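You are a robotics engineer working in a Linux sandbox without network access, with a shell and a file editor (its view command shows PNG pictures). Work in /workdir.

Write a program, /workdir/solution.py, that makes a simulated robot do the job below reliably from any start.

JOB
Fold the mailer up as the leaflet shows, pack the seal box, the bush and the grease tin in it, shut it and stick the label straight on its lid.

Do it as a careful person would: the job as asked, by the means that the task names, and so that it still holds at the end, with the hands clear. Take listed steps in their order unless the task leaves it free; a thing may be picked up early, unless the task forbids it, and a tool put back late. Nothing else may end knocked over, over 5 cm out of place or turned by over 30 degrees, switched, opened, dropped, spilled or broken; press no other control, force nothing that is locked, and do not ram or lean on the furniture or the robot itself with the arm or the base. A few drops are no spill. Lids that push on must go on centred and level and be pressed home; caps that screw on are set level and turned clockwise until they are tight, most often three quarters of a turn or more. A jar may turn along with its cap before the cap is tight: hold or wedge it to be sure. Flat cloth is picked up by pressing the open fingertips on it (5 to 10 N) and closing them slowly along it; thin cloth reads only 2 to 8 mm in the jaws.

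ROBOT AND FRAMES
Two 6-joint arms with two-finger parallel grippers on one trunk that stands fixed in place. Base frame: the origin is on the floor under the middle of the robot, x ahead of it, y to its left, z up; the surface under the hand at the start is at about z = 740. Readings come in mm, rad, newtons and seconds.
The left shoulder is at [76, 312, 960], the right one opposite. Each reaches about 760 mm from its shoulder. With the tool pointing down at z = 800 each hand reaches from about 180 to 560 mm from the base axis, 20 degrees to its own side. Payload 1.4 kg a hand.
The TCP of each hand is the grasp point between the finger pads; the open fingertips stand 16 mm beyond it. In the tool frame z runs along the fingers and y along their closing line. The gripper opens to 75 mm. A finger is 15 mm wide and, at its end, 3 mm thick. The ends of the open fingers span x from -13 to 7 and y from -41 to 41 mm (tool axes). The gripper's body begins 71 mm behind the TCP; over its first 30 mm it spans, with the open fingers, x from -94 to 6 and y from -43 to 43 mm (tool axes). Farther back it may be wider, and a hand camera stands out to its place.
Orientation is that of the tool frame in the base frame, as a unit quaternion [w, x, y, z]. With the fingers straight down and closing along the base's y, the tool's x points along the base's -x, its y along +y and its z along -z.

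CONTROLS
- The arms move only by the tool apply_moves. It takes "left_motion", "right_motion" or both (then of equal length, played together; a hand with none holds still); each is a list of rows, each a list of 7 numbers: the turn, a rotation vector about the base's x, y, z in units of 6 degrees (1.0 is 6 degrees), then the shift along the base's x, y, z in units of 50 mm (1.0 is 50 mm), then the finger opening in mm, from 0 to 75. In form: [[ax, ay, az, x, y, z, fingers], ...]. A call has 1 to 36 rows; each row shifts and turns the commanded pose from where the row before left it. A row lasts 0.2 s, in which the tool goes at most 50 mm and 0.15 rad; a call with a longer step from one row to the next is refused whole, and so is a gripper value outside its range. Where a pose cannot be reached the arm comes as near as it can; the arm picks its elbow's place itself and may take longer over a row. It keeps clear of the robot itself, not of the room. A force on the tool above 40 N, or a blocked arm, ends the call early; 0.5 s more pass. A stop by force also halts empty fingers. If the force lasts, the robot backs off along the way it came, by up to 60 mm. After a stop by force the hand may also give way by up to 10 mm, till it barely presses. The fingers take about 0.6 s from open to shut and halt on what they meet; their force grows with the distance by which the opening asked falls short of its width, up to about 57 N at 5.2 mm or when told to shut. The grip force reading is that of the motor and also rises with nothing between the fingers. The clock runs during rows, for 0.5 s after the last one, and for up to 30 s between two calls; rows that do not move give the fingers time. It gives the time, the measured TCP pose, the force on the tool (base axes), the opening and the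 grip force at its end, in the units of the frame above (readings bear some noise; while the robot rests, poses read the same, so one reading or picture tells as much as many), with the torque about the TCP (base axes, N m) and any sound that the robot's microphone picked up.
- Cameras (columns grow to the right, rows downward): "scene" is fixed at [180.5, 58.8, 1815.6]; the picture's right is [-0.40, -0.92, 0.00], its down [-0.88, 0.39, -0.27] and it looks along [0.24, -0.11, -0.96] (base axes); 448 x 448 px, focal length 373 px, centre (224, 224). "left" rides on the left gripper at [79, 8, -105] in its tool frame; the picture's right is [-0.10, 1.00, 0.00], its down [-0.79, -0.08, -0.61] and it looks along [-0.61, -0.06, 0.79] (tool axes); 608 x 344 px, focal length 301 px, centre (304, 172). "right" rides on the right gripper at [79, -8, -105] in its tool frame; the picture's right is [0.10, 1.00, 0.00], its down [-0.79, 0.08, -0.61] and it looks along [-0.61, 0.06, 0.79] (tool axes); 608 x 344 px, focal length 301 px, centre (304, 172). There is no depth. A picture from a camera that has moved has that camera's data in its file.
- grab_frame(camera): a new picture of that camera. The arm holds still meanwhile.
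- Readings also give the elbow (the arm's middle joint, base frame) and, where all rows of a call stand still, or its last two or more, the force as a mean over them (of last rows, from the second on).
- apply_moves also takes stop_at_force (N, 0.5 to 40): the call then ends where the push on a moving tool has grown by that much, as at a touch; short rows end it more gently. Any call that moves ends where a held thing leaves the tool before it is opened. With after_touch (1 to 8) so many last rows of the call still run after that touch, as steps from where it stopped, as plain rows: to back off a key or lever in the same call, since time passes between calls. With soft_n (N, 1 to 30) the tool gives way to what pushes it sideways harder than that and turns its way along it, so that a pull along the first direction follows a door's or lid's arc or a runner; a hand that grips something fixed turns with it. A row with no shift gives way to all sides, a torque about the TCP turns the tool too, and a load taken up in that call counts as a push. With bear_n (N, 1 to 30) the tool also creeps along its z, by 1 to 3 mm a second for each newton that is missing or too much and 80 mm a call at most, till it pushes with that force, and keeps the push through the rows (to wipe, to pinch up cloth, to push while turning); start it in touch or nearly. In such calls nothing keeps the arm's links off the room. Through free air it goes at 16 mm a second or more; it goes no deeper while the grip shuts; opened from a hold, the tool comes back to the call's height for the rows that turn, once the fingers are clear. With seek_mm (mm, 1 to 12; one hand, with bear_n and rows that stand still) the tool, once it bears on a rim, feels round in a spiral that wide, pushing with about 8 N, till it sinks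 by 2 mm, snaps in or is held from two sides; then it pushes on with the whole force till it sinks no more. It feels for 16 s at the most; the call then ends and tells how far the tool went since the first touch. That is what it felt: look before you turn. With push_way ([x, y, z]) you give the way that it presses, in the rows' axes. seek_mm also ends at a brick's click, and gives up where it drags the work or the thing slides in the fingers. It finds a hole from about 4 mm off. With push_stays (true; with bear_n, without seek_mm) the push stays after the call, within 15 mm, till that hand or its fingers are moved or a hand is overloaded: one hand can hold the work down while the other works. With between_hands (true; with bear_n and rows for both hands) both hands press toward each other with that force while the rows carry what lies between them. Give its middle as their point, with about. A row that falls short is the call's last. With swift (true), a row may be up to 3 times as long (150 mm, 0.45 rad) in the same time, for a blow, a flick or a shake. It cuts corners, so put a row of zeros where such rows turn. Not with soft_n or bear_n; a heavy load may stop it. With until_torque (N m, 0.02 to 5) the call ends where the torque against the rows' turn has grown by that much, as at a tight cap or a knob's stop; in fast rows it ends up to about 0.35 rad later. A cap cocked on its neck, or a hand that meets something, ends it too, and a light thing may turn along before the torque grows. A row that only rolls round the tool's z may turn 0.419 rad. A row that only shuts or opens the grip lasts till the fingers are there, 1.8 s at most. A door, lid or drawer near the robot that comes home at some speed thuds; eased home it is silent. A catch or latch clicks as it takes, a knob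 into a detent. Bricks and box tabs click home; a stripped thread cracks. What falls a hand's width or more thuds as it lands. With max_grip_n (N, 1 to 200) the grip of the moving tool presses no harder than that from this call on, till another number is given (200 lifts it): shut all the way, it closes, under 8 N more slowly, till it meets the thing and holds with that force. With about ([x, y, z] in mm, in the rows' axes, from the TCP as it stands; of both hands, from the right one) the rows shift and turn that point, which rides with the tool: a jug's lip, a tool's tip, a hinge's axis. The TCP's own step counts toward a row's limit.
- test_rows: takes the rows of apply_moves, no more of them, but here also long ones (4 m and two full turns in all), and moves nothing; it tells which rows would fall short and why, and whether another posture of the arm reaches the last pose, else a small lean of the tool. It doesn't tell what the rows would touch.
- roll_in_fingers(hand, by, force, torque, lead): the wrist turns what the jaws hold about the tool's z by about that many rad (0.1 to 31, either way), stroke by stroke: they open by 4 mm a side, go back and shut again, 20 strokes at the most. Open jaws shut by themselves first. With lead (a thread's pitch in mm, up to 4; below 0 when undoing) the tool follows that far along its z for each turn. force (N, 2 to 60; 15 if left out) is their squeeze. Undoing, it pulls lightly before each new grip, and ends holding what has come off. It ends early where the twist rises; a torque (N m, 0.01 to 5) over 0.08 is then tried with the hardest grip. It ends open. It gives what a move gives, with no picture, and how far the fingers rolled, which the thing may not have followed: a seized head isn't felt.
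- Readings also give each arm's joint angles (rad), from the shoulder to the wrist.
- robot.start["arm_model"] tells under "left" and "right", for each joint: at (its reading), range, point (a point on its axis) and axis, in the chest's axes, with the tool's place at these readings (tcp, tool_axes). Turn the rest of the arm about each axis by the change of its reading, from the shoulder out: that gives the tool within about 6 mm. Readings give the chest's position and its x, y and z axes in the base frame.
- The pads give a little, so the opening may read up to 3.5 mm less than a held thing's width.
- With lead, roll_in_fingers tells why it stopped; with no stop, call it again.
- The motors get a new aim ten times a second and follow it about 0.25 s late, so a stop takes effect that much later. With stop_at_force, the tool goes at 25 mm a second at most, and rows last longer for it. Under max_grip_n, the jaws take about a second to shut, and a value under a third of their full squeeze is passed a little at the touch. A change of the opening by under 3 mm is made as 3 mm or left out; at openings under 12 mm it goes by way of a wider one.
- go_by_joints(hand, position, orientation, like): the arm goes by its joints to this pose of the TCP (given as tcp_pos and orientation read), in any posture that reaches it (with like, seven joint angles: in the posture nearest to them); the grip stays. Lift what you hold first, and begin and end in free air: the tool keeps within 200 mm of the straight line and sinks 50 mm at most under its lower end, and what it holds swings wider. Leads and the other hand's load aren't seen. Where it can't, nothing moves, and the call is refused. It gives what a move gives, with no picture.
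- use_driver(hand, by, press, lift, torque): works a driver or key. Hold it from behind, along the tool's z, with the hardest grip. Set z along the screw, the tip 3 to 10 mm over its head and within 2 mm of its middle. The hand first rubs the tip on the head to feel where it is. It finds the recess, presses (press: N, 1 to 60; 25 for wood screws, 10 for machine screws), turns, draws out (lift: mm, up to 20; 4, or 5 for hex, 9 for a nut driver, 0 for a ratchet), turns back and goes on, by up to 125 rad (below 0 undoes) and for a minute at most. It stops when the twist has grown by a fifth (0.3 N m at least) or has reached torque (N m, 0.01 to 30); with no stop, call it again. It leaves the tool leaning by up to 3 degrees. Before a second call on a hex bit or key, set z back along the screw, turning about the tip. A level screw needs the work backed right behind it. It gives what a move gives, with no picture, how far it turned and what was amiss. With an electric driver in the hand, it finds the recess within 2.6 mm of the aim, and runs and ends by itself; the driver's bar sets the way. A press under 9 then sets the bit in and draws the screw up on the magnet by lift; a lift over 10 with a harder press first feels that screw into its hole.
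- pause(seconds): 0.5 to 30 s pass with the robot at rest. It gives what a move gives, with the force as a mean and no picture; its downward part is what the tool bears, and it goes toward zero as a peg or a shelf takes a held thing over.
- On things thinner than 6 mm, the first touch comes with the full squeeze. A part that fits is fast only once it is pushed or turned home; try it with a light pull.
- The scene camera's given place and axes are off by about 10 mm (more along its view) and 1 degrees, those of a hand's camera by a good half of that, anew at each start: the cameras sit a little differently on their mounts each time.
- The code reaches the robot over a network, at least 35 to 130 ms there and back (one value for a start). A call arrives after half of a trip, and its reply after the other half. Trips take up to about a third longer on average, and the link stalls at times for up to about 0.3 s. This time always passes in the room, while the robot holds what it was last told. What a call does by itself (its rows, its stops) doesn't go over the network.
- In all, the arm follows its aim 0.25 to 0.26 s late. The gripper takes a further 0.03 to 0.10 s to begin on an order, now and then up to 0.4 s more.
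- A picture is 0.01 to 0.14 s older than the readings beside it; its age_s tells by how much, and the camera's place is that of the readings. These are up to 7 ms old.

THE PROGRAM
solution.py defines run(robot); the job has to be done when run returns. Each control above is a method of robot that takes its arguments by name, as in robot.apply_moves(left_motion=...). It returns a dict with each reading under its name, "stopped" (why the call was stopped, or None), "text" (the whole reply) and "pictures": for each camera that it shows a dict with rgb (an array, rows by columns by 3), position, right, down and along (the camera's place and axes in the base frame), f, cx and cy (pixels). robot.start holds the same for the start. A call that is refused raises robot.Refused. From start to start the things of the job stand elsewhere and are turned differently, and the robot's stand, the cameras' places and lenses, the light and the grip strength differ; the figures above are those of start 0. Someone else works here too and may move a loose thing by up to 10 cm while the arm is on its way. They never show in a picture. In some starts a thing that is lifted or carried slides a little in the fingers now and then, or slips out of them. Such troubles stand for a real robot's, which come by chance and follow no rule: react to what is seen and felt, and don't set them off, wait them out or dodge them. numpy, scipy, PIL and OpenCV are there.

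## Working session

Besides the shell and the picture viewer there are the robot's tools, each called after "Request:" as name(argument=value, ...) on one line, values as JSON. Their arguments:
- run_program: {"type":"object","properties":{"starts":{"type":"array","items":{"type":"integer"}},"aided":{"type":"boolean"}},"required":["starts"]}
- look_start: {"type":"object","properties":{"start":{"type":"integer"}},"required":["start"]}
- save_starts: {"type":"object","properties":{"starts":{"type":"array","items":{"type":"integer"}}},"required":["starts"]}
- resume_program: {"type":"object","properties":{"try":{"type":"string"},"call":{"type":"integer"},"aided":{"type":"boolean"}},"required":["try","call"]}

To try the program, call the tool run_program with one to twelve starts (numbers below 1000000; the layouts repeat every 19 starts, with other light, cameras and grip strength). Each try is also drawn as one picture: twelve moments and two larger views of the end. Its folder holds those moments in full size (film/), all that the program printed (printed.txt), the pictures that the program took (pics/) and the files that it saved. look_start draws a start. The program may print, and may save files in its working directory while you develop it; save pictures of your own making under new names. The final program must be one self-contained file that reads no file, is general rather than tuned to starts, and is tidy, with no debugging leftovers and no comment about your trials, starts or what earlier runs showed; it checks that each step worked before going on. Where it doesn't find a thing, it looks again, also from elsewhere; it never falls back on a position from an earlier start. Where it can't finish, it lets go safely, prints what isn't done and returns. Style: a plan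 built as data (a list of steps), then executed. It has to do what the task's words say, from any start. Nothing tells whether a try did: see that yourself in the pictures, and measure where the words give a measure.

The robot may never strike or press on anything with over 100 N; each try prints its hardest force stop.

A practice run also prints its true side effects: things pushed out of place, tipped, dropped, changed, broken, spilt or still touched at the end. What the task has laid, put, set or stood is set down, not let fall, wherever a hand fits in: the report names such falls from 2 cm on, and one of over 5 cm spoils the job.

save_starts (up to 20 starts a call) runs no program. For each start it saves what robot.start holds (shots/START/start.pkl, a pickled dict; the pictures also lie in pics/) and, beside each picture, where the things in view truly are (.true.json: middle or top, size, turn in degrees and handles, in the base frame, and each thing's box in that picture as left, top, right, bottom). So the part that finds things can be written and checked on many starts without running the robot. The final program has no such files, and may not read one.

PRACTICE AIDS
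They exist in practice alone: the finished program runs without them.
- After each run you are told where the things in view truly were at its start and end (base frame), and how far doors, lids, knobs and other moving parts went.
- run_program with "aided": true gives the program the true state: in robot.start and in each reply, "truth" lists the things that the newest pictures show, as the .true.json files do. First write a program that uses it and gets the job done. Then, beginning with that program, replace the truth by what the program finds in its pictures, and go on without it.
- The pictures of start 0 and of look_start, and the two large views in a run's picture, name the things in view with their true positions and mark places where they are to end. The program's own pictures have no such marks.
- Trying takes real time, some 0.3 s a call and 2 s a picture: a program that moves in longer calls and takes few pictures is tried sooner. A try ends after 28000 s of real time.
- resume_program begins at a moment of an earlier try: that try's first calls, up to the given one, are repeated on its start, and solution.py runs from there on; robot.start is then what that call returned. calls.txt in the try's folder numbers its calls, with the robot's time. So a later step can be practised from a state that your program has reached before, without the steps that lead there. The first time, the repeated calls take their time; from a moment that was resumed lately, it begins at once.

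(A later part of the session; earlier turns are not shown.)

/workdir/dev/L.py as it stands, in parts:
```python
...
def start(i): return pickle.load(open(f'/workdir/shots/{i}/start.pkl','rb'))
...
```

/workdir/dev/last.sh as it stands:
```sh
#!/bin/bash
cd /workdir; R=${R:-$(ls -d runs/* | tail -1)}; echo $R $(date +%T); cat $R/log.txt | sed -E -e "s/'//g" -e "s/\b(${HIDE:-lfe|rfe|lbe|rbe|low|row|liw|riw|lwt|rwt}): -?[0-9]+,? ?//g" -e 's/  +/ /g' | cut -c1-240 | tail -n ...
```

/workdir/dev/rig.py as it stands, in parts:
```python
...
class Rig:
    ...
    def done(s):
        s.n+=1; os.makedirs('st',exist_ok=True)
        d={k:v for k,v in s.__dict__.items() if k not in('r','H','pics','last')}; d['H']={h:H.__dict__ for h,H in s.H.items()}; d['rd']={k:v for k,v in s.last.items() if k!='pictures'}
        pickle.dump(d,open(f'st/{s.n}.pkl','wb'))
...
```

Request:
run_program(starts=[5,9,2,7,11,16,0,13], aided=true)

```text
start 5: the program ran to its end; ended at 1096 s after 569 calls; force stops 2, the hardest at 43 N; side effects: none; picture: runs/067_start5/film.png
truly, at the start (base frame, mm): mailer middle [440.0, -51.0, 741.0], turned -91.0 degrees; seal box middle [476.0, 268.0, 748.0], turned -32.0 degrees; mailer inside top [444.0, -51.0, 743.0], turned -91.0 degrees; bush middle [608.0, 206.0, 749.0], turned 171.0 degrees; grease tin middle [608.0, 294.0, 749.0], turned -75.0 degrees; label middle [626.0, -426.0, 815.0], turned -94.0 degrees; mailer front wall middle [357.0, -50.0, 741.0], turned to 0.0 degrees (shut 90.0, open 0.0); mailer right front ear middle [357.0, -161.0, 741.0], turned to -0.0 degrees (shut 90.0, open 0.0); mailer left front ear middle [359.0, 61.0, 741.0], turned to -0.0 degrees (shut 90.0, open 0.0); mailer right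 outer wall middle [439.0, -171.0, 741.0], turned to -0.0 degrees (shut 90.0, open 0.0); mailer right wall top middle [438.0, -204.0, 741.0], turned to 0.0 degrees (shut 90.0, open 0.0); mailer left outer wall middle [441.0, 70.0, 741.0], turned to -0.0 degrees (shut 90.0, open 0.0); mailer right inner wall middle [438.0, -236.0, 741.0], turned to 0.0 degrees (shut 90.0, open 0.0); mailer left wall top middle [442.0, 103.0, 741.0], turned to 0.0 degrees (shut 90.0, open 0.0); mailer back wall middle [524.0, -51.0, 741.0], turned to -0.0 degrees (shut 90.0, open 0.0); mailer right back ear middle [521.0, -163.0, 741.0], turned to 0.0 degrees (shut 90.0, open 0.0)
truly, at the end (base frame, mm): mailer middle [432.0, 59.0, 741.0], turned -75.0 degrees; seal box middle [446.0, 479.0, 748.0], turned 26.0 degrees; mailer inside top [436.0, 60.0, 743.0], turned -75.0 degrees; bush middle [608.0, 206.0, 749.0], turned 171.0 degrees; grease tin middle [608.0, 294.0, 749.0], turned -75.0 degrees; label middle [626.0, -426.0, 815.0], turned -94.0 degrees; mailer left inner wall middle [387.0, 232.0, 774.0], turned to -0.5 degrees (shut 90.0, open 0.0); mailer left wall top middle [394.0, 204.0, 760.0], turned to 10.2 degrees (shut 90.0, open 0.0); mailer left lid wing middle [462.0, 170.0, 853.0], turned to -12.7 degrees (shut 90.0, open 0.0); mailer left outer wall middle [402.0, 174.0, 750.0], turned to 16.2 degrees (shut 90.0, open 0.0); mailer left front ear middle [379.0, 137.0, 771.0], turned to 85.6 degrees (shut 90.0, open 0.0); mailer left back ear middle [440.0, 148.0, 769.0], turned to 97.4 degrees (shut 90.0, open 0.0); mailer tuck flap middle [482.0, 71.0, 931.0], turned to 1.2 degrees (shut 90.0, open 0.0); mailer lid middle [483.0, 72.0, 853.0], turned to -0.2 degrees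 (shut 90.0, open 0.0); mailer front wall middle [379.0, 45.0, 771.0], turned to 87.7 degrees (shut 90.0, open 0.0); mailer back wall middle [484.0, 72.0, 771.0], turned to 90.9 degrees (shut 90.0, open 0.0)
truly, parts that move: mailer front wall turns from 90 (shut) to 0 (open) degrees: 0 at the start, 0 to 129.9 on the way, 87.7 at the end; mailer right front ear turns from 90 (shut) to 0 (open) degrees: -0 at the start, -0 to 160.5 on the way, 89.5 at the end; mailer left front ear turns from 90 (shut) to 0 (open) degrees: -0 at the start, -0 to 171.6 on the way, 85.6 at the end; mailer right outer wall turns from 90 (shut) to 0 (open) degrees: -0 at the start, -0 to 90.6 on the way, 89.6 at the end; mailer right wall top turns from 90 (shut) to 0 (open) degrees: 0 at the start, 0 to 97.2 on the way, 82.6 at the end; mailer left outer wall turns from 90 (shut) to 0 (open) degrees: -0 at the start, -0.1 to 91 on the way, 16.2 at the end; mailer right inner wall turns from 90 (shut) to 0 (open) degrees: 0 at the start, 0 to 111.8 on the way, 96.6 at the end; mailer left wall top turns from 90 (shut) to 0 (open) degrees: 0 at the start, -0.1 to 23.2 on the way, 10.2 at the end

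start 9: the program ran to its end; ended at 1958 s after 1058 calls; force stops 1, the hardest at 40 N; side effects: none; picture: runs/067_start9/film.png
truly, at the start (base frame, mm): mailer middle [344.0, -46.0, 741.0], turned -99.0 degrees; seal box middle [583.0, 313.0, 748.0], turned -49.0 degrees; mailer inside top [348.0, -47.0, 743.0], turned -99.0 degrees; bush middle [458.0, 408.0, 749.0], turned 137.0 degrees; grease tin middle [574.0, 220.0, 749.0], turned -135.0 degrees; label middle [553.0, -253.0, 815.0], turned -79.0 degrees; mailer right outer wall middle [325.0, -165.0, 741.0], turned to -0.0 degrees (shut 90.0, open 0.0); mailer front wall middle [262.0, -33.0, 741.0], turned to 0.0 degrees (shut 90.0, open 0.0); mailer back wall middle [427.0, -60.0, 741.0], turned to -0.0 degrees (shut 90.0, open 0.0); mailer right front ear middle [245.0, -143.0, 741.0], turned to -0.0 degrees (shut 90.0, open 0.0); mailer right wall top middle [319.0, -198.0, 741.0], turned to 0.0 degrees (shut 90.0, open 0.0); mailer right back ear middle [407.0, -169.0, 741.0], turned to 0.0 degrees (shut 90.0, open 0.0); mailer right inner wall middle [314.0, -230.0, 741.0], turned to 0.0 degrees (shut 90.0, open 0.0); mailer left outer wall middle [363.0, 73.0, 741.0], turned to -0.0 degrees (shut 90.0, open 0.0); mailer left front ear middle [281.0, 77.0, 741.0], turned to -0.0 degrees (shut 90.0, open 0.0); mailer left back ear middle [443.0, 50.0, 741.0], turned to 0.0 degrees (shut 90.0, open 0.0)
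truly, at the end (base frame, mm): label middle [437.0, -42.0, 801.0], turned -83.0 degrees; mailer right wall top middle [445.0, -103.0, 801.0], turned to 83.2 degrees (shut 90.0, open 0.0); mailer right outer wall middle [446.0, -106.0, 771.0], turned to 89.6 degrees (shut 90.0, open 0.0); mailer right inner wall middle [445.0, -99.0, 772.0], turned to 96.1 degrees (shut 90.0, open 0.0); mailer right lid wing middle [445.0, -94.0, 777.0], turned to 92.4 degrees (shut 90.0, open 0.0); label feeder middle [590.0, -246.0, 777.0], turned -79.0 degrees; mailer front wall middle [379.0, -24.0, 771.0], turned to 89.4 degrees (shut 90.0, open 0.0); mailer tuck flap middle [382.0, -23.0, 770.0], turned to 88.1 degrees (shut 90.0, open 0.0); mailer lid middle [434.0, -16.0, 798.0], turned to 91.5 degrees (shut 90.0, open 0.0); mailer back wall middle [486.0, -8.0, 771.0], turned to 91.0 degrees (shut 90.0, open 0.0)
truly, parts that move: mailer right outer wall turns from 90 (shut) to 0 (open) degrees: -0 at the start, -0 to 90.6 on the way, 89.6 at the end; mailer front wall turns from 90 (shut) to 0 (open) degrees: 0 at the start, 0 to 120.3 on the way, 89.4 at the end; mailer back wall turns from 90 (shut) to 0 (open) degrees: -0 at the start, -0 to 139.3 on the way, 91 at the end; mailer right front ear turns from 90 (shut) to 0 (open) degrees: -0 at the start, -0 to 164 on the way, 89.5 at the end; mailer right wall top turns from 90 (shut) to 0 (open) degrees: 0 at the start, -0.1 to 95.4 on the way, 83.2 at the end; mailer right back ear turns from 90 (shut) to 0 (open) degrees: 0 at the start, -6.7 to 172 on the way, 89.5 at the end; mailer right inner wall turns from 90 (shut) to 0 (open) degrees: 0 at the start, 0 to 107.2 on the way, 96.1 at the end; mailer left outer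 wall turns from 90 (shut) to 0 (open) degrees: -0 at the start, -0 to 90.6 on the way, 89.6 at the end

start 2: the program ran to its end; ended at 214 s after 98 calls; force stops 0; side effects: none; picture: runs/067_start2/film.png
truly, at the start (base frame, mm): mailer middle [431.0, 134.0, 741.0], turned -86.0 degrees; seal box middle [308.0, 402.0, 748.0], turned -155.0 degrees; mailer inside top [435.0, 135.0, 743.0], turned -86.0 degrees; bush middle [572.0, 328.0, 749.0], turned 164.0 degrees; grease tin middle [525.0, 404.0, 749.0], turned -95.0 degrees; label middle [466.0, -234.0, 815.0], turned -88.0 degrees; mailer left front ear middle [341.0, 239.0, 741.0], turned to -0.0 degrees (shut 90.0, open 0.0); mailer right front ear middle [357.0, 18.0, 741.0], turned to -0.0 degrees (shut 90.0, open 0.0); mailer left inner wall middle [417.0, 320.0, 741.0], turned to 0.0 degrees (shut 90.0, open 0.0); mailer left wall top middle [420.0, 287.0, 741.0], turned to 0.0 degrees (shut 90.0, open 0.0); mailer left outer wall middle [422.0, 255.0, 741.0], turned to -0.0 degrees (shut 90.0, open 0.0); mailer front wall middle [348.0, 128.0, 741.0], turned to 0.0 degrees (shut 90.0, open 0.0); mailer right outer wall middle [440.0, 14.0, 741.0], turned to -0.0 degrees (shut 90.0, open 0.0); mailer right wall top middle [442.0, -19.0, 741.0], turned to 0.0 degrees (shut 90.0, open 0.0); mailer right inner wall middle [445.0, -51.0, 741.0], turned to 0.0 degrees (shut 90.0, open 0.0); mailer left back ear middle [505.0, 251.0, 741.0], turned to 0.0 degrees (shut 90.0, open 0.0)
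truly, at the end (base frame, mm): mailer middle [435.0, 136.0, 741.0], turned -85.0 degrees; seal box middle [308.0, 402.0, 748.0], turned -155.0 degrees; mailer inside top [439.0, 136.0, 743.0], turned -85.0 degrees; bush middle [572.0, 328.0, 749.0], turned 164.0 degrees; grease tin middle [525.0, 404.0, 749.0], turned -95.0 degrees; label middle [466.0, -234.0, 815.0], turned -88.0 degrees; mailer left front ear middle [344.0, 240.0, 742.0], turned to 0.1 degrees (shut 90.0, open 0.0); mailer left inner wall middle [420.0, 321.0, 742.0], turned to 0.0 degrees (shut 90.0, open 0.0); mailer left wall top middle [423.0, 288.0, 742.0], turned to 0.0 degrees (shut 90.0, open 0.0); mailer left outer wall middle [425.0, 256.0, 741.0], turned to -0.0 degrees (shut 90.0, open 0.0); label feeder middle [503.0, -233.0, 777.0], turned -88.0 degrees; mailer front wall middle [352.0, 129.0, 742.0], turned to 0.0 degrees (shut 90.0, open 0.0); mailer left back ear middle [508.0, 253.0, 742.0], turned to 1.1 degrees (shut 90.0, open 0.0); mailer back wall middle [519.0, 142.0, 742.0], turned to 0.2 degrees (shut 90.0, open 0.0); mailer left lid wing middle [592.0, 250.0, 742.0], turned to 0.2 degrees (shut 90.0, open 0.0); mailer right inner wall middle [451.0, -49.0, 742.0], turned to -0.0 degrees (shut 90.0, open 0.0)
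truly, parts that move: mailer left front ear turns from 90 (shut) to 0 (open) degrees: -0 at the start, -0 to 0.1 on the way, 0.1 at the end; mailer right front ear turns from 90 (shut) to 0 (open) degrees: -0 at the start, -0 to -0 on the way, -0 at the end; mailer left inner wall turns from 90 (shut) to 0 (open) degrees: 0 at the start, 0 to 0 on the way, 0 at the end; mailer left wall top turns from 90 (shut) to 0 (open) degrees: 0 at the start, 0 to 0 on the way, 0 at the end; mailer left outer wall turns from 90 (shut) to 0 (open) degrees: -0 at the start, -0 to 0.1 on the way, -0 at the end; mailer front wall turns from 90 (shut) to 0 (open) degrees: 0 at the start, 0 to 0 on the way, 0 at the end; mailer right outer wall turns from 90 (shut) to 0 (open) degrees: -0 at the start, -0 to -0 on the way, 0 at the end; mailer right wall top turns from 90 (shut) to 0 (open) degrees: 0 at the start, 0 to 0 on the way, -0 at the end

start 7: the program ran to its end; ended at 314 s after 154 calls; force stops 0; side effects: none; picture: runs/067_start7/film.png
truly, at the start (base frame, mm): mailer middle [326.0, 69.0, 741.0], turned -79.0 degrees; seal box middle [505.0, 410.0, 748.0], turned -81.0 degrees; mailer inside top [329.0, 70.0, 743.0], turned -79.0 degrees; bush middle [534.0, 494.0, 749.0], turned 18.0 degrees; grease tin middle [247.0, 401.0, 749.0], turned -107.0 degrees; label middle [462.0, -152.0, 815.0], turned -78.0 degrees; mailer front wall middle [244.0, 52.0, 741.0], turned to 0.0 degrees (shut 90.0, open 0.0); mailer right front ear middle [267.0, -56.0, 741.0], turned to -0.0 degrees (shut 90.0, open 0.0); mailer right outer wall middle [350.0, -49.0, 741.0], turned to -0.0 degrees (shut 90.0, open 0.0); mailer left inner wall middle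 [289.0, 251.0, 741.0], turned to 0.0 degrees (shut 90.0, open 0.0); mailer left front ear middle [223.0, 161.0, 741.0], turned to -0.0 degrees (shut 90.0, open 0.0); mailer right wall top middle [356.0, -81.0, 741.0], turned to 0.0 degrees (shut 90.0, open 0.0); mailer back wall middle [408.0, 86.0, 741.0], turned to -0.0 degrees (shut 90.0, open 0.0); mailer left outer wall middle [302.0, 187.0, 741.0], turned to -0.0 degrees (shut 90.0, open 0.0); mailer left wall top middle [295.0, 219.0, 741.0], turned to 0.0 degrees (shut 90.0, open 0.0); mailer right back ear middle [428.0, -24.0, 741.0], turned to 0.0 degrees (shut 90.0, open 0.0)
truly, at the end (base frame, mm): mailer middle [249.0, 7.0, 741.0], turned -54.0 degrees; seal box middle [414.0, 495.0, 748.0], turned -156.0 degrees; mailer inside top [252.0, 10.0, 743.0], turned -54.0 degrees; bush middle [534.0, 494.0, 749.0], turned 18.0 degrees; grease tin middle [247.0, 401.0, 749.0], turned -107.0 degrees; label middle [463.0, -152.0, 815.0], turned -78.0 degrees; mailer left lid wing middle [301.0, 171.0, 814.0], turned to 10.6 degrees (shut 90.0, open 0.0); mailer tuck flap middle [411.0, 128.0, 860.0], turned to -0.1 degrees (shut 90.0, open 0.0); mailer left back ear middle [244.0, 142.0, 759.0], turned to 1.2 degrees (shut 90.0, open 0.0); mailer right inner wall middle [359.0, -142.0, 742.0], turned to -0.0 degrees (shut 90.0, open 0.0); mailer right front ear middle [249.0, -131.0, 742.0], turned to 0.0 degrees (shut 90.0, open 0.0); mailer lid middle [362.0, 91.0, 811.0], turned to 0.7 degrees (shut 90.0, open 0.0); mailer left inner wall middle [138.0, 157.0, 742.0], turned to 0.0 degrees (shut 90.0, open 0.0); mailer right wall top middle [340.0, -116.0, 742.0], turned to 0.0 degrees (shut 90.0, open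 0.0); mailer left wall top middle [158.0, 131.0, 742.0], turned to 0.0 degrees (shut 90.0, open 0.0); mailer right outer wall middle [320.0, -89.0, 742.0], turned to 0.0 degrees (shut 90.0, open 0.0)
truly, parts that move: mailer front wall turns from 90 (shut) to 0 (open) degrees: 0 at the start, 0 to 0.1 on the way, 0.1 at the end; mailer right front ear turns from 90 (shut) to 0 (open) degrees: -0 at the start, -0 to -0 on the way, 0 at the end; mailer right outer wall turns from 90 (shut) to 0 (open) degrees: -0 at the start, -0 to -0 on the way, 0 at the end; mailer left inner wall turns from 90 (shut) to 0 (open) degrees: 0 at the start, 0 to 0 on the way, 0 at the end; mailer left front ear turns from 90 (shut) to 0 (open) degrees: -0 at the start, -0 to 0.1 on the way, 0.1 at the end; mailer right wall top turns from 90 (shut) to 0 (open) degrees: 0 at the start, 0 to 0 on the way, 0 at the end; mailer back wall turns from 90 (shut) to 0 (open) degrees: -0 at the start, -0 to 89.1 on the way, 38.3 at the end; mailer left outer wall turns from 90 (shut) to 0 (open) degrees: -0 at the start, -0 to 0.1 on the way, 0 at the end

start 11: the program ran to its end; ended at 272 s after 135 calls; force stops 0; side effects: none; picture: runs/067_start11/film.png
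truly, at the start (base frame, mm): mailer middle [315.0, -137.0, 741.0], turned -127.0 degrees; seal box middle [242.0, 83.0, 748.0], turned -127.0 degrees; mailer inside top [319.0, -140.0, 743.0], turned -127.0 degrees; bush middle [480.0, 334.0, 749.0], turned -163.0 degrees; grease tin middle [254.0, 175.0, 749.0], turned 35.0 degrees; label middle [412.0, -445.0, 815.0], turned -55.0 degrees; mailer left front ear middle [317.0, 1.0, 741.0], turned to -0.0 degrees (shut 90.0, open 0.0); mailer right outer wall middle [242.0, -233.0, 741.0], turned to -0.0 degrees (shut 90.0, open 0.0); mailer right wall top middle [223.0, -259.0, 741.0], turned to 0.0 degrees (shut 90.0, open 0.0); mailer right back ear middle [314.0, -275.0, 741.0], turned to 0.0 degrees (shut 90.0, open 0.0); mailer right front ear middle [183.0, -176.0, 741.0], turned to -0.0 degrees (shut 90.0, open 0.0); mailer back wall middle [382.0, -188.0, 741.0], turned to -0.0 degrees (shut 90.0, open 0.0); mailer front wall middle [249.0, -87.0, 741.0], turned to 0.0 degrees (shut 90.0, open 0.0); mailer right inner wall middle [203.0, -285.0, 741.0], turned to 0.0 degrees (shut 90.0, open 0.0); mailer left outer wall middle [388.0, -41.0, 741.0], turned to -0.0 degrees (shut 90.0, open 0.0); mailer left wall top middle [408.0, -15.0, 741.0], turned to 0.0 degrees (shut 90.0, open 0.0)
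truly, at the end (base frame, mm): mailer middle [322.0, -144.0, 742.0], turned -126.0 degrees; seal box middle [342.0, 478.0, 748.0], turned -180.0 degrees; mailer inside top [325.0, -146.0, 743.0], turned -126.0 degrees; bush middle [506.0, 461.0, 749.0], turned -153.0 degrees; grease tin middle [563.0, 402.0, 749.0], turned 153.0 degrees; label middle [412.0, -445.0, 815.0], turned -55.0 degrees; mailer right back ear middle [323.0, -282.0, 744.0], turned to 1.0 degrees (shut 90.0, open 0.0); mailer right lid wing middle [397.0, -323.0, 747.0], turned to 0.1 degrees (shut 90.0, open 0.0); label feeder middle [443.0, -423.0, 777.0], turned -55.0 degrees; mailer right inner wall middle [213.0, -294.0, 742.0], turned to 0.0 degrees (shut 90.0, open 0.0); mailer right wall top middle [232.0, -268.0, 742.0], turned to 0.0 degrees (shut 90.0, open 0.0); mailer right outer wall middle [251.0, -242.0, 742.0], turned to 0.0 degrees (shut 90.0, open 0.0); mailer back wall middle [390.0, -193.0, 743.0], turned to 3.4 degrees (shut 90.0, open 0.0); mailer lid middle [456.0, -241.0, 747.0], turned to -1.2 degrees (shut 90.0, open 0.0); mailer right front ear middle [190.0, -186.0, 742.0], turned to 0.1 degrees (shut 90.0, open 0.0); mailer tuck flap middle [519.0, -287.0, 750.0], turned to 0.1 degrees (shut 90.0, open 0.0)
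truly, parts that move: mailer left front ear turns from 90 (shut) to 0 (open) degrees: -0 at the start, -0 to -0 on the way, -0 at the end; mailer right outer wall turns from 90 (shut) to 0 (open) degrees: -0 at the start, -0 to 0.1 on the way, 0 at the end; mailer right wall top turns from 90 (shut) to 0 (open) degrees: 0 at the start, 0 to 0 on the way, 0 at the end; mailer right back ear turns from 90 (shut) to 0 (open) degrees: 0 at the start, 0 to 3.3 on the way, 1 at the end; mailer right front ear turns from 90 (shut) to 0 (open) degrees: -0 at the start, -0 to 0.1 on the way, 0.1 at the end; mailer back wall turns from 90 (shut) to 0 (open) degrees: -0 at the start, -0 to 16 on the way, 3.4 at the end; mailer front wall turns from 90 (shut) to 0 (open) degrees: 0 at the start, 0 to 0 on the way, 0 at the end; mailer right inner wall turns from 90 (shut) to 0 (open) degrees: 0 at the start, 0 to 0 on the way, 0 at the end

start 16: the program ran to its end; ended at 1028 s after 533 calls; force stops 0; side effects: none; picture: runs/067_start16/film.png
truly, at the start (base frame, mm): mailer middle [354.0, -152.0, 741.0], turned -96.0 degrees; seal box middle [394.0, 276.0, 748.0], turned -49.0 degrees; mailer inside top [358.0, -152.0, 743.0], turned -96.0 degrees; bush middle [493.0, 115.0, 749.0], turned 159.0 degrees; grease tin middle [631.0, 136.0, 749.0], turned 51.0 degrees; label middle [343.0, -451.0, 815.0], turned -109.0 degrees; mailer right outer wall middle [341.0, -272.0, 741.0], turned to -0.0 degrees (shut 90.0, open 0.0); mailer right front ear middle [260.0, -254.0, 741.0], turned to -0.0 degrees (shut 90.0, open 0.0); mailer right wall top middle [338.0, -304.0, 741.0], turned to 0.0 degrees (shut 90.0, open 0.0); mailer front wall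 middle [271.0, -143.0, 741.0], turned to 0.0 degrees (shut 90.0, open 0.0); mailer right inner wall middle [334.0, -337.0, 741.0], turned to 0.0 degrees (shut 90.0, open 0.0); mailer right back ear middle [424.0, -271.0, 741.0], turned to 0.0 degrees (shut 90.0, open 0.0); mailer back wall middle [437.0, -161.0, 741.0], turned to -0.0 degrees (shut 90.0, open 0.0); mailer right lid wing middle [508.0, -270.0, 741.0], turned to 0.0 degrees (shut 90.0, open 0.0); mailer left front ear middle [284.0, -33.0, 741.0], turned to -0.0 degrees (shut 90.0, open 0.0); mailer left outer wall middle [366.0, -32.0, 741.0], turned to -0.0 degrees (shut 90.0, open 0.0)
truly, at the end (base frame, mm): mailer middle [438.0, 99.0, 741.0], turned -76.0 degrees; seal box middle [542.0, 438.0, 748.0], turned 25.0 degrees; mailer inside top [442.0, 100.0, 743.0], turned -76.0 degrees; bush middle [320.0, 457.0, 749.0], turned 168.0 degrees; grease tin middle [631.0, 136.0, 749.0], turned 51.0 degrees; label middle [343.0, -451.0, 815.0], turned -109.0 degrees; label feeder middle [379.0, -464.0, 777.0], turned -109.0 degrees; mailer left inner wall middle [395.0, 279.0, 742.0], turned to 0.1 degrees (shut 90.0, open 0.0); mailer left wall top middle [402.0, 248.0, 742.0], turned to -0.1 degrees (shut 90.0, open 0.0); mailer left lid wing middle [476.0, 211.0, 853.0], turned to -16.5 degrees (shut 90.0, open 0.0); mailer left front ear middle [389.0, 175.0, 769.0], turned to 93.8 degrees (shut 90.0, open 0.0); mailer left outer wall middle [410.0, 216.0, 742.0], turned to 0.0 degrees (shut 90.0, open 0.0); mailer left back ear middle [448.0, 189.0, 770.0], turned to 95.1 degrees (shut 90.0, open 0.0); mailer tuck flap middle [496.0, 113.0, 931.0], turned to 0.6 degrees (shut 90.0, open 0.0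); mailer lid middle [493.0, 112.0, 853.0], turned to -1.5 degrees (shut 90.0, open 0.0); mailer front wall middle [386.0, 87.0, 771.0], turned to 91.2 degrees (shut 90.0, open 0.0)
truly, parts that move: mailer right outer wall turns from 90 (shut) to 0 (open) degrees: -0 at the start, -0 to 90.5 on the way, 89.6 at the end; mailer right front ear turns from 90 (shut) to 0 (open) degrees: -0 at the start, -0 to 165.5 on the way, 89.5 at the end; mailer right wall top turns from 90 (shut) to 0 (open) degrees: 0 at the start, 0 to 97.7 on the way, 80.1 at the end; mailer front wall turns from 90 (shut) to 0 (open) degrees: 0 at the start, 0 to 122.4 on the way, 91.2 at the end; mailer right inner wall turns from 90 (shut) to 0 (open) degrees: 0 at the start, 0 to 110.1 on the way, 99.1 at the end; mailer right back ear turns from 90 (shut) to 0 (open) degrees: 0 at the start, -7.7 to 172 on the way, 89.5 at the end; mailer back wall turns from 90 (shut) to 0 (open) degrees: -0 at the start, -0 to 139.8 on the way, 89.3 at the end; mailer right lid wing turns from 90 (shut) to 0 (open) degrees: 0 at the start, -1.1 to 1.4 on the way, -1.1 at the end

start 0: the program ran to its end; ended at 532 s after 250 calls; force stops 2, the hardest at 40 N; side effects: none; picture: runs/067_start0/film.png
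truly, at the start (base frame, mm): mailer middle [348.0, -16.0, 741.0], turned -110.0 degrees; seal box middle [540.0, 325.0, 748.0], turned 172.0 degrees; mailer inside top [352.0, -17.0, 743.0], turned -110.0 degrees; bush middle [264.0, 166.0, 749.0], turned 145.0 degrees; grease tin middle [518.0, 163.0, 749.0], turned 98.0 degrees; label middle [491.0, -373.0, 815.0], turned -111.0 degrees; mailer right outer wall middle [307.0, -129.0, 741.0], turned to -0.0 degrees (shut 90.0, open 0.0); mailer right wall top middle [296.0, -160.0, 741.0], turned to 0.0 degrees (shut 90.0, open 0.0); mailer right front ear middle [233.0, -93.0, 741.0], turned to -0.0 degrees (shut 90.0, open 0.0); mailer right back ear middle [388.0, -148.0, 741.0], turned to 0.0 degrees (shut 90.0, open 0.0); mailer front wall middle [270.0, 12.0, 741.0], turned to 0.0 degrees (shut 90.0, open 0.0); mailer back wall middle [427.0, -44.0, 741.0], turned to -0.0 degrees (shut 90.0, open 0.0); mailer right inner wall middle [285.0, -190.0, 741.0], turned to 0.0 degrees (shut 90.0, open 0.0); mailer right lid wing middle [470.0, -167.0, 741.0], turned to 0.0 degrees (shut 90.0, open 0.0); mailer lid middle [504.0, -71.0, 741.0], turned to -0.0 degrees (shut 90.0, open 0.0); mailer left outer wall middle [389.0, 98.0, 741.0], turned to -0.0 degrees (shut 90.0, open 0.0)
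truly, at the end (base frame, mm): mailer middle [365.0, 34.0, 741.0], turned -112.0 degrees; mailer inside top [369.0, 32.0, 743.0], turned -112.0 degrees; bush middle [265.0, 169.0, 749.0], turned 144.0 degrees; grease tin middle [504.0, 424.0, 749.0], turned 108.0 degrees; label middle [491.0, -373.0, 815.0], turned -111.0 degrees; label feeder middle [526.0, -387.0, 777.0], turned -111.0 degrees; mailer left front ear middle [332.0, 168.0, 747.0], turned to 0.2 degrees (shut 90.0, open 0.0); mailer right inner wall middle [295.0, -138.0, 742.0], turned to 0.0 degrees (shut 90.0, open 0.0); mailer left inner wall middle [436.0, 205.0, 742.0], turned to 0.2 degrees (shut 90.0, open 0.0); mailer right lid wing middle [390.0, -85.0, 853.0], turned to 10.1 degrees (shut 90.0, open 0.0); mailer left wall top middle [424.0, 176.0, 742.0], turned to -0.1 degrees (shut 90.0, open 0.0); mailer right wall top middle [307.0, -108.0, 742.0], turned to 0.0 degrees (shut 90.0, open 0.0); mailer left outer wall middle [411.0, 145.0, 742.0], turned to 0.1 degrees (shut 90.0, open 0.0); mailer right back ear middle [378.0, -92.0, 769.0], turned to -0.9 degrees (shut 90.0, open 0.0); mailer left lid wing middle [470.0, 100.0, 852.0], turned to 0.6 degrees (shut 90.0, open 0.0); mailer right outer wall middle [319.0, -78.0, 742.0], turned to 0.0 degrees (shut 90.0, open 0.0)
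truly, parts that move: mailer right outer wall turns from 90 (shut) to 0 (open) degrees: -0 at the start, -0 to 0.2 on the way, 0 at the end; mailer right wall top turns from 90 (shut) to 0 (open) degrees: 0 at the start, 0 to 0.1 on the way, 0 at the end; mailer right front ear turns from 90 (shut) to 0 (open) degrees: -0 at the start, -0 to 0.1 on the way, 0 at the end; mailer right back ear turns from 90 (shut) to 0 (open) degrees: 0 at the start, -8.4 to 2.2 on the way, -0.9 at the end; mailer front wall turns from 90 (shut) to 0 (open) degrees: 0 at the start, 0 to 31.3 on the way, 11.2 at the end; mailer back wall turns from 90 (shut) to 0 (open) degrees: -0 at the start, -0 to 140.2 on the way, 80.3 at the end; mailer right inner wall turns from 90 (shut) to 0 (open) degrees: 0 at the start, 0 to 0.1 on the way, 0 at the end; mailer right lid wing turns from 90 (shut) to 0 (open) degrees: 0 at the start, 0 to 22.4 on the way, 10.1 at the end

start 13: the program ran to its end; ended at 341 s after 173 calls; force stops 0; side effects: none; picture: runs/067_start13/film.png
truly, at the start (base frame, mm): mailer middle [260.0, 97.0, 741.0], turned -83.0 degrees; seal box middle [537.0, 340.0, 748.0], turned -95.0 degrees; mailer inside top [263.0, 97.0, 743.0], turned -83.0 degrees; bush middle [351.0, 343.0, 749.0], turned 130.0 degrees; grease tin middle [421.0, 273.0, 749.0], turned -163.0 degrees; label middle [384.0, -376.0, 815.0], turned -127.0 degrees; mailer right outer wall middle [274.0, -23.0, 741.0], turned to -0.0 degrees (shut 90.0, open 0.0); mailer right wall top middle [278.0, -55.0, 741.0], turned to 0.0 degrees (shut 90.0, open 0.0); mailer right inner wall middle [282.0, -87.0, 741.0], turned to 0.0 degrees (shut 90.0, open 0.0);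 mailer right front ear middle [192.0, -23.0, 741.0], turned to -0.0 degrees (shut 90.0, open 0.0); mailer right back ear middle [355.0, -3.0, 741.0], turned to 0.0 degrees (shut 90.0, open 0.0); mailer left inner wall middle [237.0, 281.0, 741.0], turned to 0.0 degrees (shut 90.0, open 0.0); mailer left back ear middle [327.0, 217.0, 741.0], turned to 0.0 degrees (shut 90.0, open 0.0); mailer left wall top middle [241.0, 249.0, 741.0], turned to 0.0 degrees (shut 90.0, open 0.0); mailer front wall middle [177.0, 87.0, 741.0], turned to 0.0 degrees (shut 90.0, open 0.0); mailer left lid wing middle [412.0, 218.0, 741.0], turned to 0.0 degrees (shut 90.0, open 0.0)
truly, at the end (base frame, mm): mailer middle [256.0, 100.0, 742.0], turned -82.0 degrees; seal box middle [461.0, 463.0, 748.0], turned -158.0 degrees; mailer inside top [260.0, 100.0, 743.0], turned -82.0 degrees; bush middle [577.0, 381.0, 749.0], turned 140.0 degrees; grease tin middle [321.0, 486.0, 749.0], turned -179.0 degrees; label middle [384.0, -376.0, 815.0], turned -127.0 degrees; label feeder middle [415.0, -399.0, 777.0], turned -127.0 degrees; mailer left inner wall middle [230.0, 283.0, 742.0], turned to -0.0 degrees (shut 90.0, open 0.0); mailer left wall top middle [235.0, 251.0, 742.0], turned to -0.0 degrees (shut 90.0, open 0.0); mailer left back ear middle [322.0, 221.0, 747.0], turned to -0.0 degrees (shut 90.0, open 0.0); mailer left lid wing middle [405.0, 223.0, 761.0], turned to -0.0 degrees (shut 90.0, open 0.0); mailer left outer wall middle [239.0, 219.0, 742.0], turned to 0.0 degrees (shut 90.0, open 0.0); mailer left front ear middle [159.0, 198.0, 742.0], turned to -0.0 degrees (shut 90.0, open 0.0); mailer back wall middle [339.0, 111.0, 747.0], turned to 10.6 degrees (shut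 90.0, open 0.0); mailer lid middle [419.0, 123.0, 761.0], turned to -1.1 degrees (shut 90.0, open 0.0); mailer tuck flap middle [495.0, 134.0, 774.0], turned to 0.0 degrees (shut 90.0, open 0.0)
truly, parts that move: mailer right outer wall turns from 90 (shut) to 0 (open) degrees: -0 at the start, -0 to 0.1 on the way, 0 at the end; mailer right wall top turns from 90 (shut) to 0 (open) degrees: 0 at the start, 0 to 0.1 on the way, 0.1 at the end; mailer right inner wall turns from 90 (shut) to 0 (open) degrees: 0 at the start, 0 to 0 on the way, -0 at the end; mailer right front ear turns from 90 (shut) to 0 (open) degrees: -0 at the start, -0 to 0.2 on the way, 0.2 at the end; mailer right back ear turns from 90 (shut) to 0 (open) degrees: 0 at the start, -0.1 to 6.5 on the way, 0.9 at the end; mailer left inner wall turns from 90 (shut) to 0 (open) degrees: 0 at the start, 0 to 0 on the way, -0 at the end; mailer left back ear turns from 90 (shut) to 0 (open) degrees: 0 at the start, 0 to 0 on the way, -0 at the end; mailer left wall top turns from 90 (shut) to 0 (open) degrees: 0 at the start, 0 to 0 on the way, -0 at the end
```

```bash
cd /workdir; cat > dev/lg.sh <<'E'
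#!/bin/bash
# lg.sh run start... : compact logs
cd /workdir; r=$1; shift; for s in "$@"; do echo "#### $s"; sed -E -e "s/'//g" -e 's/\[ +/[/g' -e 's/  +/ /g' -e 's/\. / /g' -e 's/\.\]/]/g' -e 's/ \]/]/g' -e 's/== call /=/' -e 's/Not done.*//' -e 's/share/sh/' runs/${r}_start$s/log.txt | awk -v a=${FROM:-0} -v b=${TO:-99999} '{if(match($0,/^ ?(=|!! )?[0-9]+/)){x=substr($0,RSTART,RLENGTH);gsub(/[^0-9]/,"",x);n=x+0} if(n>=a&&n<=b)print}' | cut -c1-${W:-170}; done
E
chmod +x dev/lg.sh; dev/lg.sh 067 2 11 13 7
```

```text
#### 2
off [13.8 -5.8 -1]
=49 t=90 ready
 50 go (-1,) [-4, 21]
 aim l [-0.7 -0 -0.9] -0.4
 60 at [428 134 -85] err [-0.5 -0.9 0.2] sh 0.99 bw=-99/-1 
=60 t=131 bend the back wall up FAILED
 61 go (-1,) [-4, 28]
 aim l [-1.6 0.2 -0.1] -0.5
 73 at [432 134 -85] err [-1.2 -0.7 0] sh 0.99 bw=-99/-1 
=73 t=158 bend the back wall up FAILED
 74 go (-1,) [-4, 25]
 aim l [-3.5 1 0.8] -0.5
 85 at [435 135 -85] err [-0.8 -0.8 -0.2] sh 0.99 bw=-99/-0 
=85 t=183 bend the back wall up FAILED
 86 go (-1,) [-4, 25]
 aim l [-1.8 -0 0.2] -0.6
 97 at [435 136 -85] err [-0.3 -1.4 -0.4] sh 0.99 bw=-99/-1 
=97 t=209 bend the back wall up FAILED
 raised in [carry_out:2068, run:2078, run:2236, run:2181, <module>:75, _run_code:88]
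Stopped: four tries to bend the back wall up have failed 
#### 11
off [-2.7 -4.1 -0.4]
=49 t=83 ready
 60 aside seal box [237 90 52] [340 480 180]
 71 aside grease tin [250 180 135] [560 400 205]
 82 aside bush [472 339 27] [500 460 205]
 83 go (1,) [21, -2]
 aim r [0.6 0.7 -0.8] -0.1
 95 at [316 -138 -127] err [-1.2 1.9 -0.1] sh 0.96 bw=0/-0 
=95 t=192 bend the back wall up FAILED
 96 go (1,) [21, -2]
 aim r [1.7 2.9 -0.5] 0.3
 108 at [318 -140 -127] err [-1.6 2 0.3] sh 0.96 bw=3/3 
=108 t=218 bend the back wall up FAILED
 109 go (1,) [20, -2]
 aim r [0.9 2.4 -0.6] 0.4
 121 at [321 -143 -126] err [-1.7 3 -0.1] sh 0.97 bw=3/3 
=121 t=242 bend the back wall up FAILED
 122 go (1,) [22, -2]
 aim r [2.3 2.3 -1] 0.4
 134 at [322 -144 -126] err [-1.5 2.3 -0.1] sh 0.96 bw=3/3 
=134 t=267 bend the back wall up FAILED
 raised in [carry_out:2068, run:2078, run:2236, run:2181, <module>:75, _run_code:88]
Stopped: four tries to bend the back wall up have failed 
#### 13
off [-2.5 8.6 2.1]
=49 t=84 ready
 60 aside seal box [525 357 88] [440 480 205]
 71 aside grease tin [410 293 90] [300 500 180]
 82 aside bush [339 353 45] [560 400 205]
 83 go (1,) [35, 25]
 aim r [0.5 -1.1 -1.6] 0.3
 95 at [264 98 -82] err [-0.8 -1.1 -0.4] sh 0.9 bw=-99/-0 
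=95 t=190 bend the back wall up FAILED
 96 go (1,) [33, 26]
 aim r [0.2 0.4 -0.7] 0.4
 109 at [265 98 -82] err [-1.4 -0.8 -0.2] sh 0.89 bw=-99/4 
=109 t=217 bend the back wall up FAILED
 110 go (1,) [33, 26]
 aim r [-0 0.1 -0.6] 0.5
 122 at [267 98 -81] err [-1.5 -0.7 -0.6] sh 0.92 bw=-99/4 
=122 t=243 bend the back wall up FAILED
 123 go (1,) [32, 26]
 aim r [-0.1 -0.3 -0.8] 0.5
 137 at [263 97 -81] err [-0.4 -0.4 -0.6] sh 0.89 bw=-99/9 
=137 t=273 bend the back wall up ok
 137 slide [260 105 -79] [294 95 -90]
 !! 140 ["left hand out of reach, approached as far as the arm can: row 7 (row 7: the arm would meet the robots body; short by 5.0 mm and 0.017 rad)"]
 raised in [send:895, move:874, slide:1945, slide:2223]
lift the back wall: an arm fell short
 !! 142 [stops so far: 1, "stopped in row 7 (left hand): the arm was blocked (arm near the robots body); the commanded pose is now the measured one"]
 raised in [send:895, move:874, back_off:2041, attempt:2052]
 !! 143 [stops so far: 1]
 146 at [261 98 -82] err [-0.8 -0.1 0.4] sh 0.87 bw=-99/10 rlw=-99/-0 llw=-99/-1 
=146 t=289 lift the back wall FAILED
 146 slide [258 107 -79] [294 110 -90]
 !! 147 [stops so far: 1]
 !! 148 [stops so far: 1]
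 !! 149 ["left hand out of reach, approached as far as the arm can: row 7 (row 7: the arm would meet the robots body; short by 7.0 mm and 0.017 rad)", stops so far: 1]
 raised in [send:895, move:874, slide:1945, slide:2223]
lift the back wall: an arm fell short
 !! 150 [stops so far: 1]
 !! 151 ["left hand out of reach, approached as far as the arm can: row 6 (row 6: the arm would meet the robots body; short by 12.0 mm and 0.0 rad)", stops so far: 2, "st
 raised in [send:895, move:874, back_off:2041, attempt:2052]
 !! 152 [stops so far: 2]
 155 at [260 98 -82] err [-0.4 0.4 0.3] sh 0.87 bw=-99/11 rlw=-99/-1 llw=-99/-2 
=155 t=305 lift the back wall FAILED
 155 slide [257 107 -80] [294 110 -90]
 !! 156 [stops so far: 2]
 !! 157 [stops so far: 2]
 !! 158 ["left hand out of reach, approached as far as the arm can: row 7 (row 7: the arm would meet the robots body; short by 5.0 mm and 0.017 rad)", stops so far: 2]
 raised in [send:895, move:874, slide:1945, slide:2223]
lift the back wall: an arm fell short
 !! 159 [right hand out of reach, approached as far as the arm can: row 9 (row 9: joint 4 at its end (1 is at the shoulder); short by 4.0 mm and 0.0 rad), stops so far: 2
 raised in [send:895, move:874, back_off:2041, attempt:2052]
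 !! 160 ["left hand out of reach, approached as far as the arm can: row 7 (row 7: the arm would meet the robots body; short by 12.0 mm and 0.0 rad)", stops so far: 2]
 raised in [send:895, move:874, back_off:2041, attempt:2052]
 !! 161 [stops so far: 2]
 164 at [258 99 -82] err [3 4.2 -0.6] sh 0.71 bw=-99/7 rlw=-99/0 llw=-99/15 
=164 t=322 lift the back wall FAILED
 164 slide [258 112 -80] [294 110 -90]
 !! 165 [stops so far: 2]
 !! 166 [stops so far: 2]
 !! 167 ["left hand out of reach, approached as far as the arm can: row 7 (row 7: the arm would meet the robots body; short by 8.0 mm and 0.017 rad)", stops so far: 2]
 raised in [send:895, move:874, slide:1945, slide:2223]
lift the back wall: an arm fell short
 raised in [move:869, back_off:2041, attempt:2052, attempt:2218]
 !! 168 [stops so far: 3, stopped in row 5 (left hand): the arm was blocked (hand on something outside); the commanded pose is now the measured one]
 raised in [send:895, move:874, back_off:2041, attempt:2052]
 !! 169 [stops so far: 3]
 172 at [256 100 -82] err [9.3 2.1 -2.8] sh 0.46 bw=-99/3 rlw=-99/-0 llw=-99/21 FIX
=172 t=336 lift the back wall FAILED
 raised in [carry_out:2068, run:2078, run:2236, run:2181, <module>:75, _run_code:88]
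Stopped: four tries to lift the back wall have failed 
 !! 173 [stops so far: 3]
#### 7
off [7.6 1.1 0.7]
=49 t=82 ready
 60 aside seal box [511 410 99] [420 500 205]
 61 go (-1,) [22, 30]
 aim l [-1.4 0.2 -1.6] -0.1
 75 at [324 68 -78] err [-2.3 -0.2 -1] sh 0.99 bw=-99/11 
=75 t=150 bend the back wall up ok
 75 slide [329 69 -78] [342 80 -90]
 84 at [342 90 -81] err [-1.7 1.8 -0.5] sh 0.89 fw=0/22 FIX
 85 go (-1,) [16, 0]
 95 at [339 91 -80] err [-0.8 0.4 -0.8] sh 0.95 bw=-99/38 rlw=-99/1 llw=-99/10 
=95 t=193 lift the back wall ok
 96 go (-1,) [14, -1]
 109 at [247 6 -54] err [60.9 59 -24.9] sh 0.13 bw=39/98 llw=11/9 FIX
=109 t=234 crease the back wall FAILED
 109 slide [255 6 -53] [318 35 -78]
 !! 112 ["right hand out of reach, approached as far as the arm can: row 2 (row 2: the arm would meet the robots body; short by 10.0 mm and 0.0 rad)"]
 raised in [send:895, move:874, slide:1945, slide:2223]
crease the back wall: an arm fell short
 118 at [247 6 -54] err [19.4 0.9 -6.9] sh 0.35 bw=-99/28 FIX
=118 t=249 crease the back wall FAILED
 118 slide [255 6 -53] [342 80 -90]
 !! 121 ["right hand out of reach, approached as far as the arm can: row 2 (row 2: the arm would meet the robots body; short by 10.0 mm and 0.0 rad)"]
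 raised in [send:895, move:874, slide:1945, slide:2223]
lift the back wall: an arm fell short
 127 at [247 6 -54] err [6.9 -1.3 -1.9] sh 0.53 bw=-99/29 rlw=-99/11 llw=11/37 FIX
=127 t=264 lift the back wall FAILED
 127 slide [262 5 -55] [342 80 -90]
 !! 130 ["right hand out of reach, approached as far as the arm can: row 5 (row 5: the arm would meet the robots body; short by 10.0 mm and 0.035 rad)"]
 raised in [send:895, move:874, slide:1945, slide:2223]
lift the back wall: an arm fell short
 136 at [249 7 -54] err [27.2 18.1 -11.6] sh 0.3 bw=-99/15 l=1/9 rlw=-99/23 llw=11/32 FIX
=136 t=280 lift the back wall FAILED
 136 slide [257 7 -53] [342 80 -90]
 !! 139 ["right hand out of reach, approached as far as the arm can: row 2 (row 2: the arm would meet the robots body; short by 8.0 mm and 0.0 rad)"]
 raised in [send:895, move:874, slide:1945, slide:2223]
lift the back wall: an arm fell short
 144 at [249 7 -54] err [17.9 9.8 -8.1] sh 0.39 bw=-99/23 tf=-0/12 rlw=-99/24 llw=11/35 FIX
=144 t=293 lift the back wall FAILED
 144 slide [257 7 -53] [342 80 -90]
 !! 147 ["right hand out of reach, approached as far as the arm can: row 2 (row 2: the arm would meet the robots body; short by 7.0 mm and 0.0 rad)"]
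 raised in [send:895, move:874, slide:1945, slide:2223]
lift the back wall: an arm fell short
 153 at [249 7 -54] err [17.9 10.7 -8.2] sh 0.36 bw=-99/24 rlw=-99/18 llw=11/30 FIX
=153 t=308 lift the back wall FAILED
 raised in [carry_out:2068, run:2078, run:2236, run:2181, <module>:75, _run_code:88]
Stopped: four tries to lift the back wall have failed 
```

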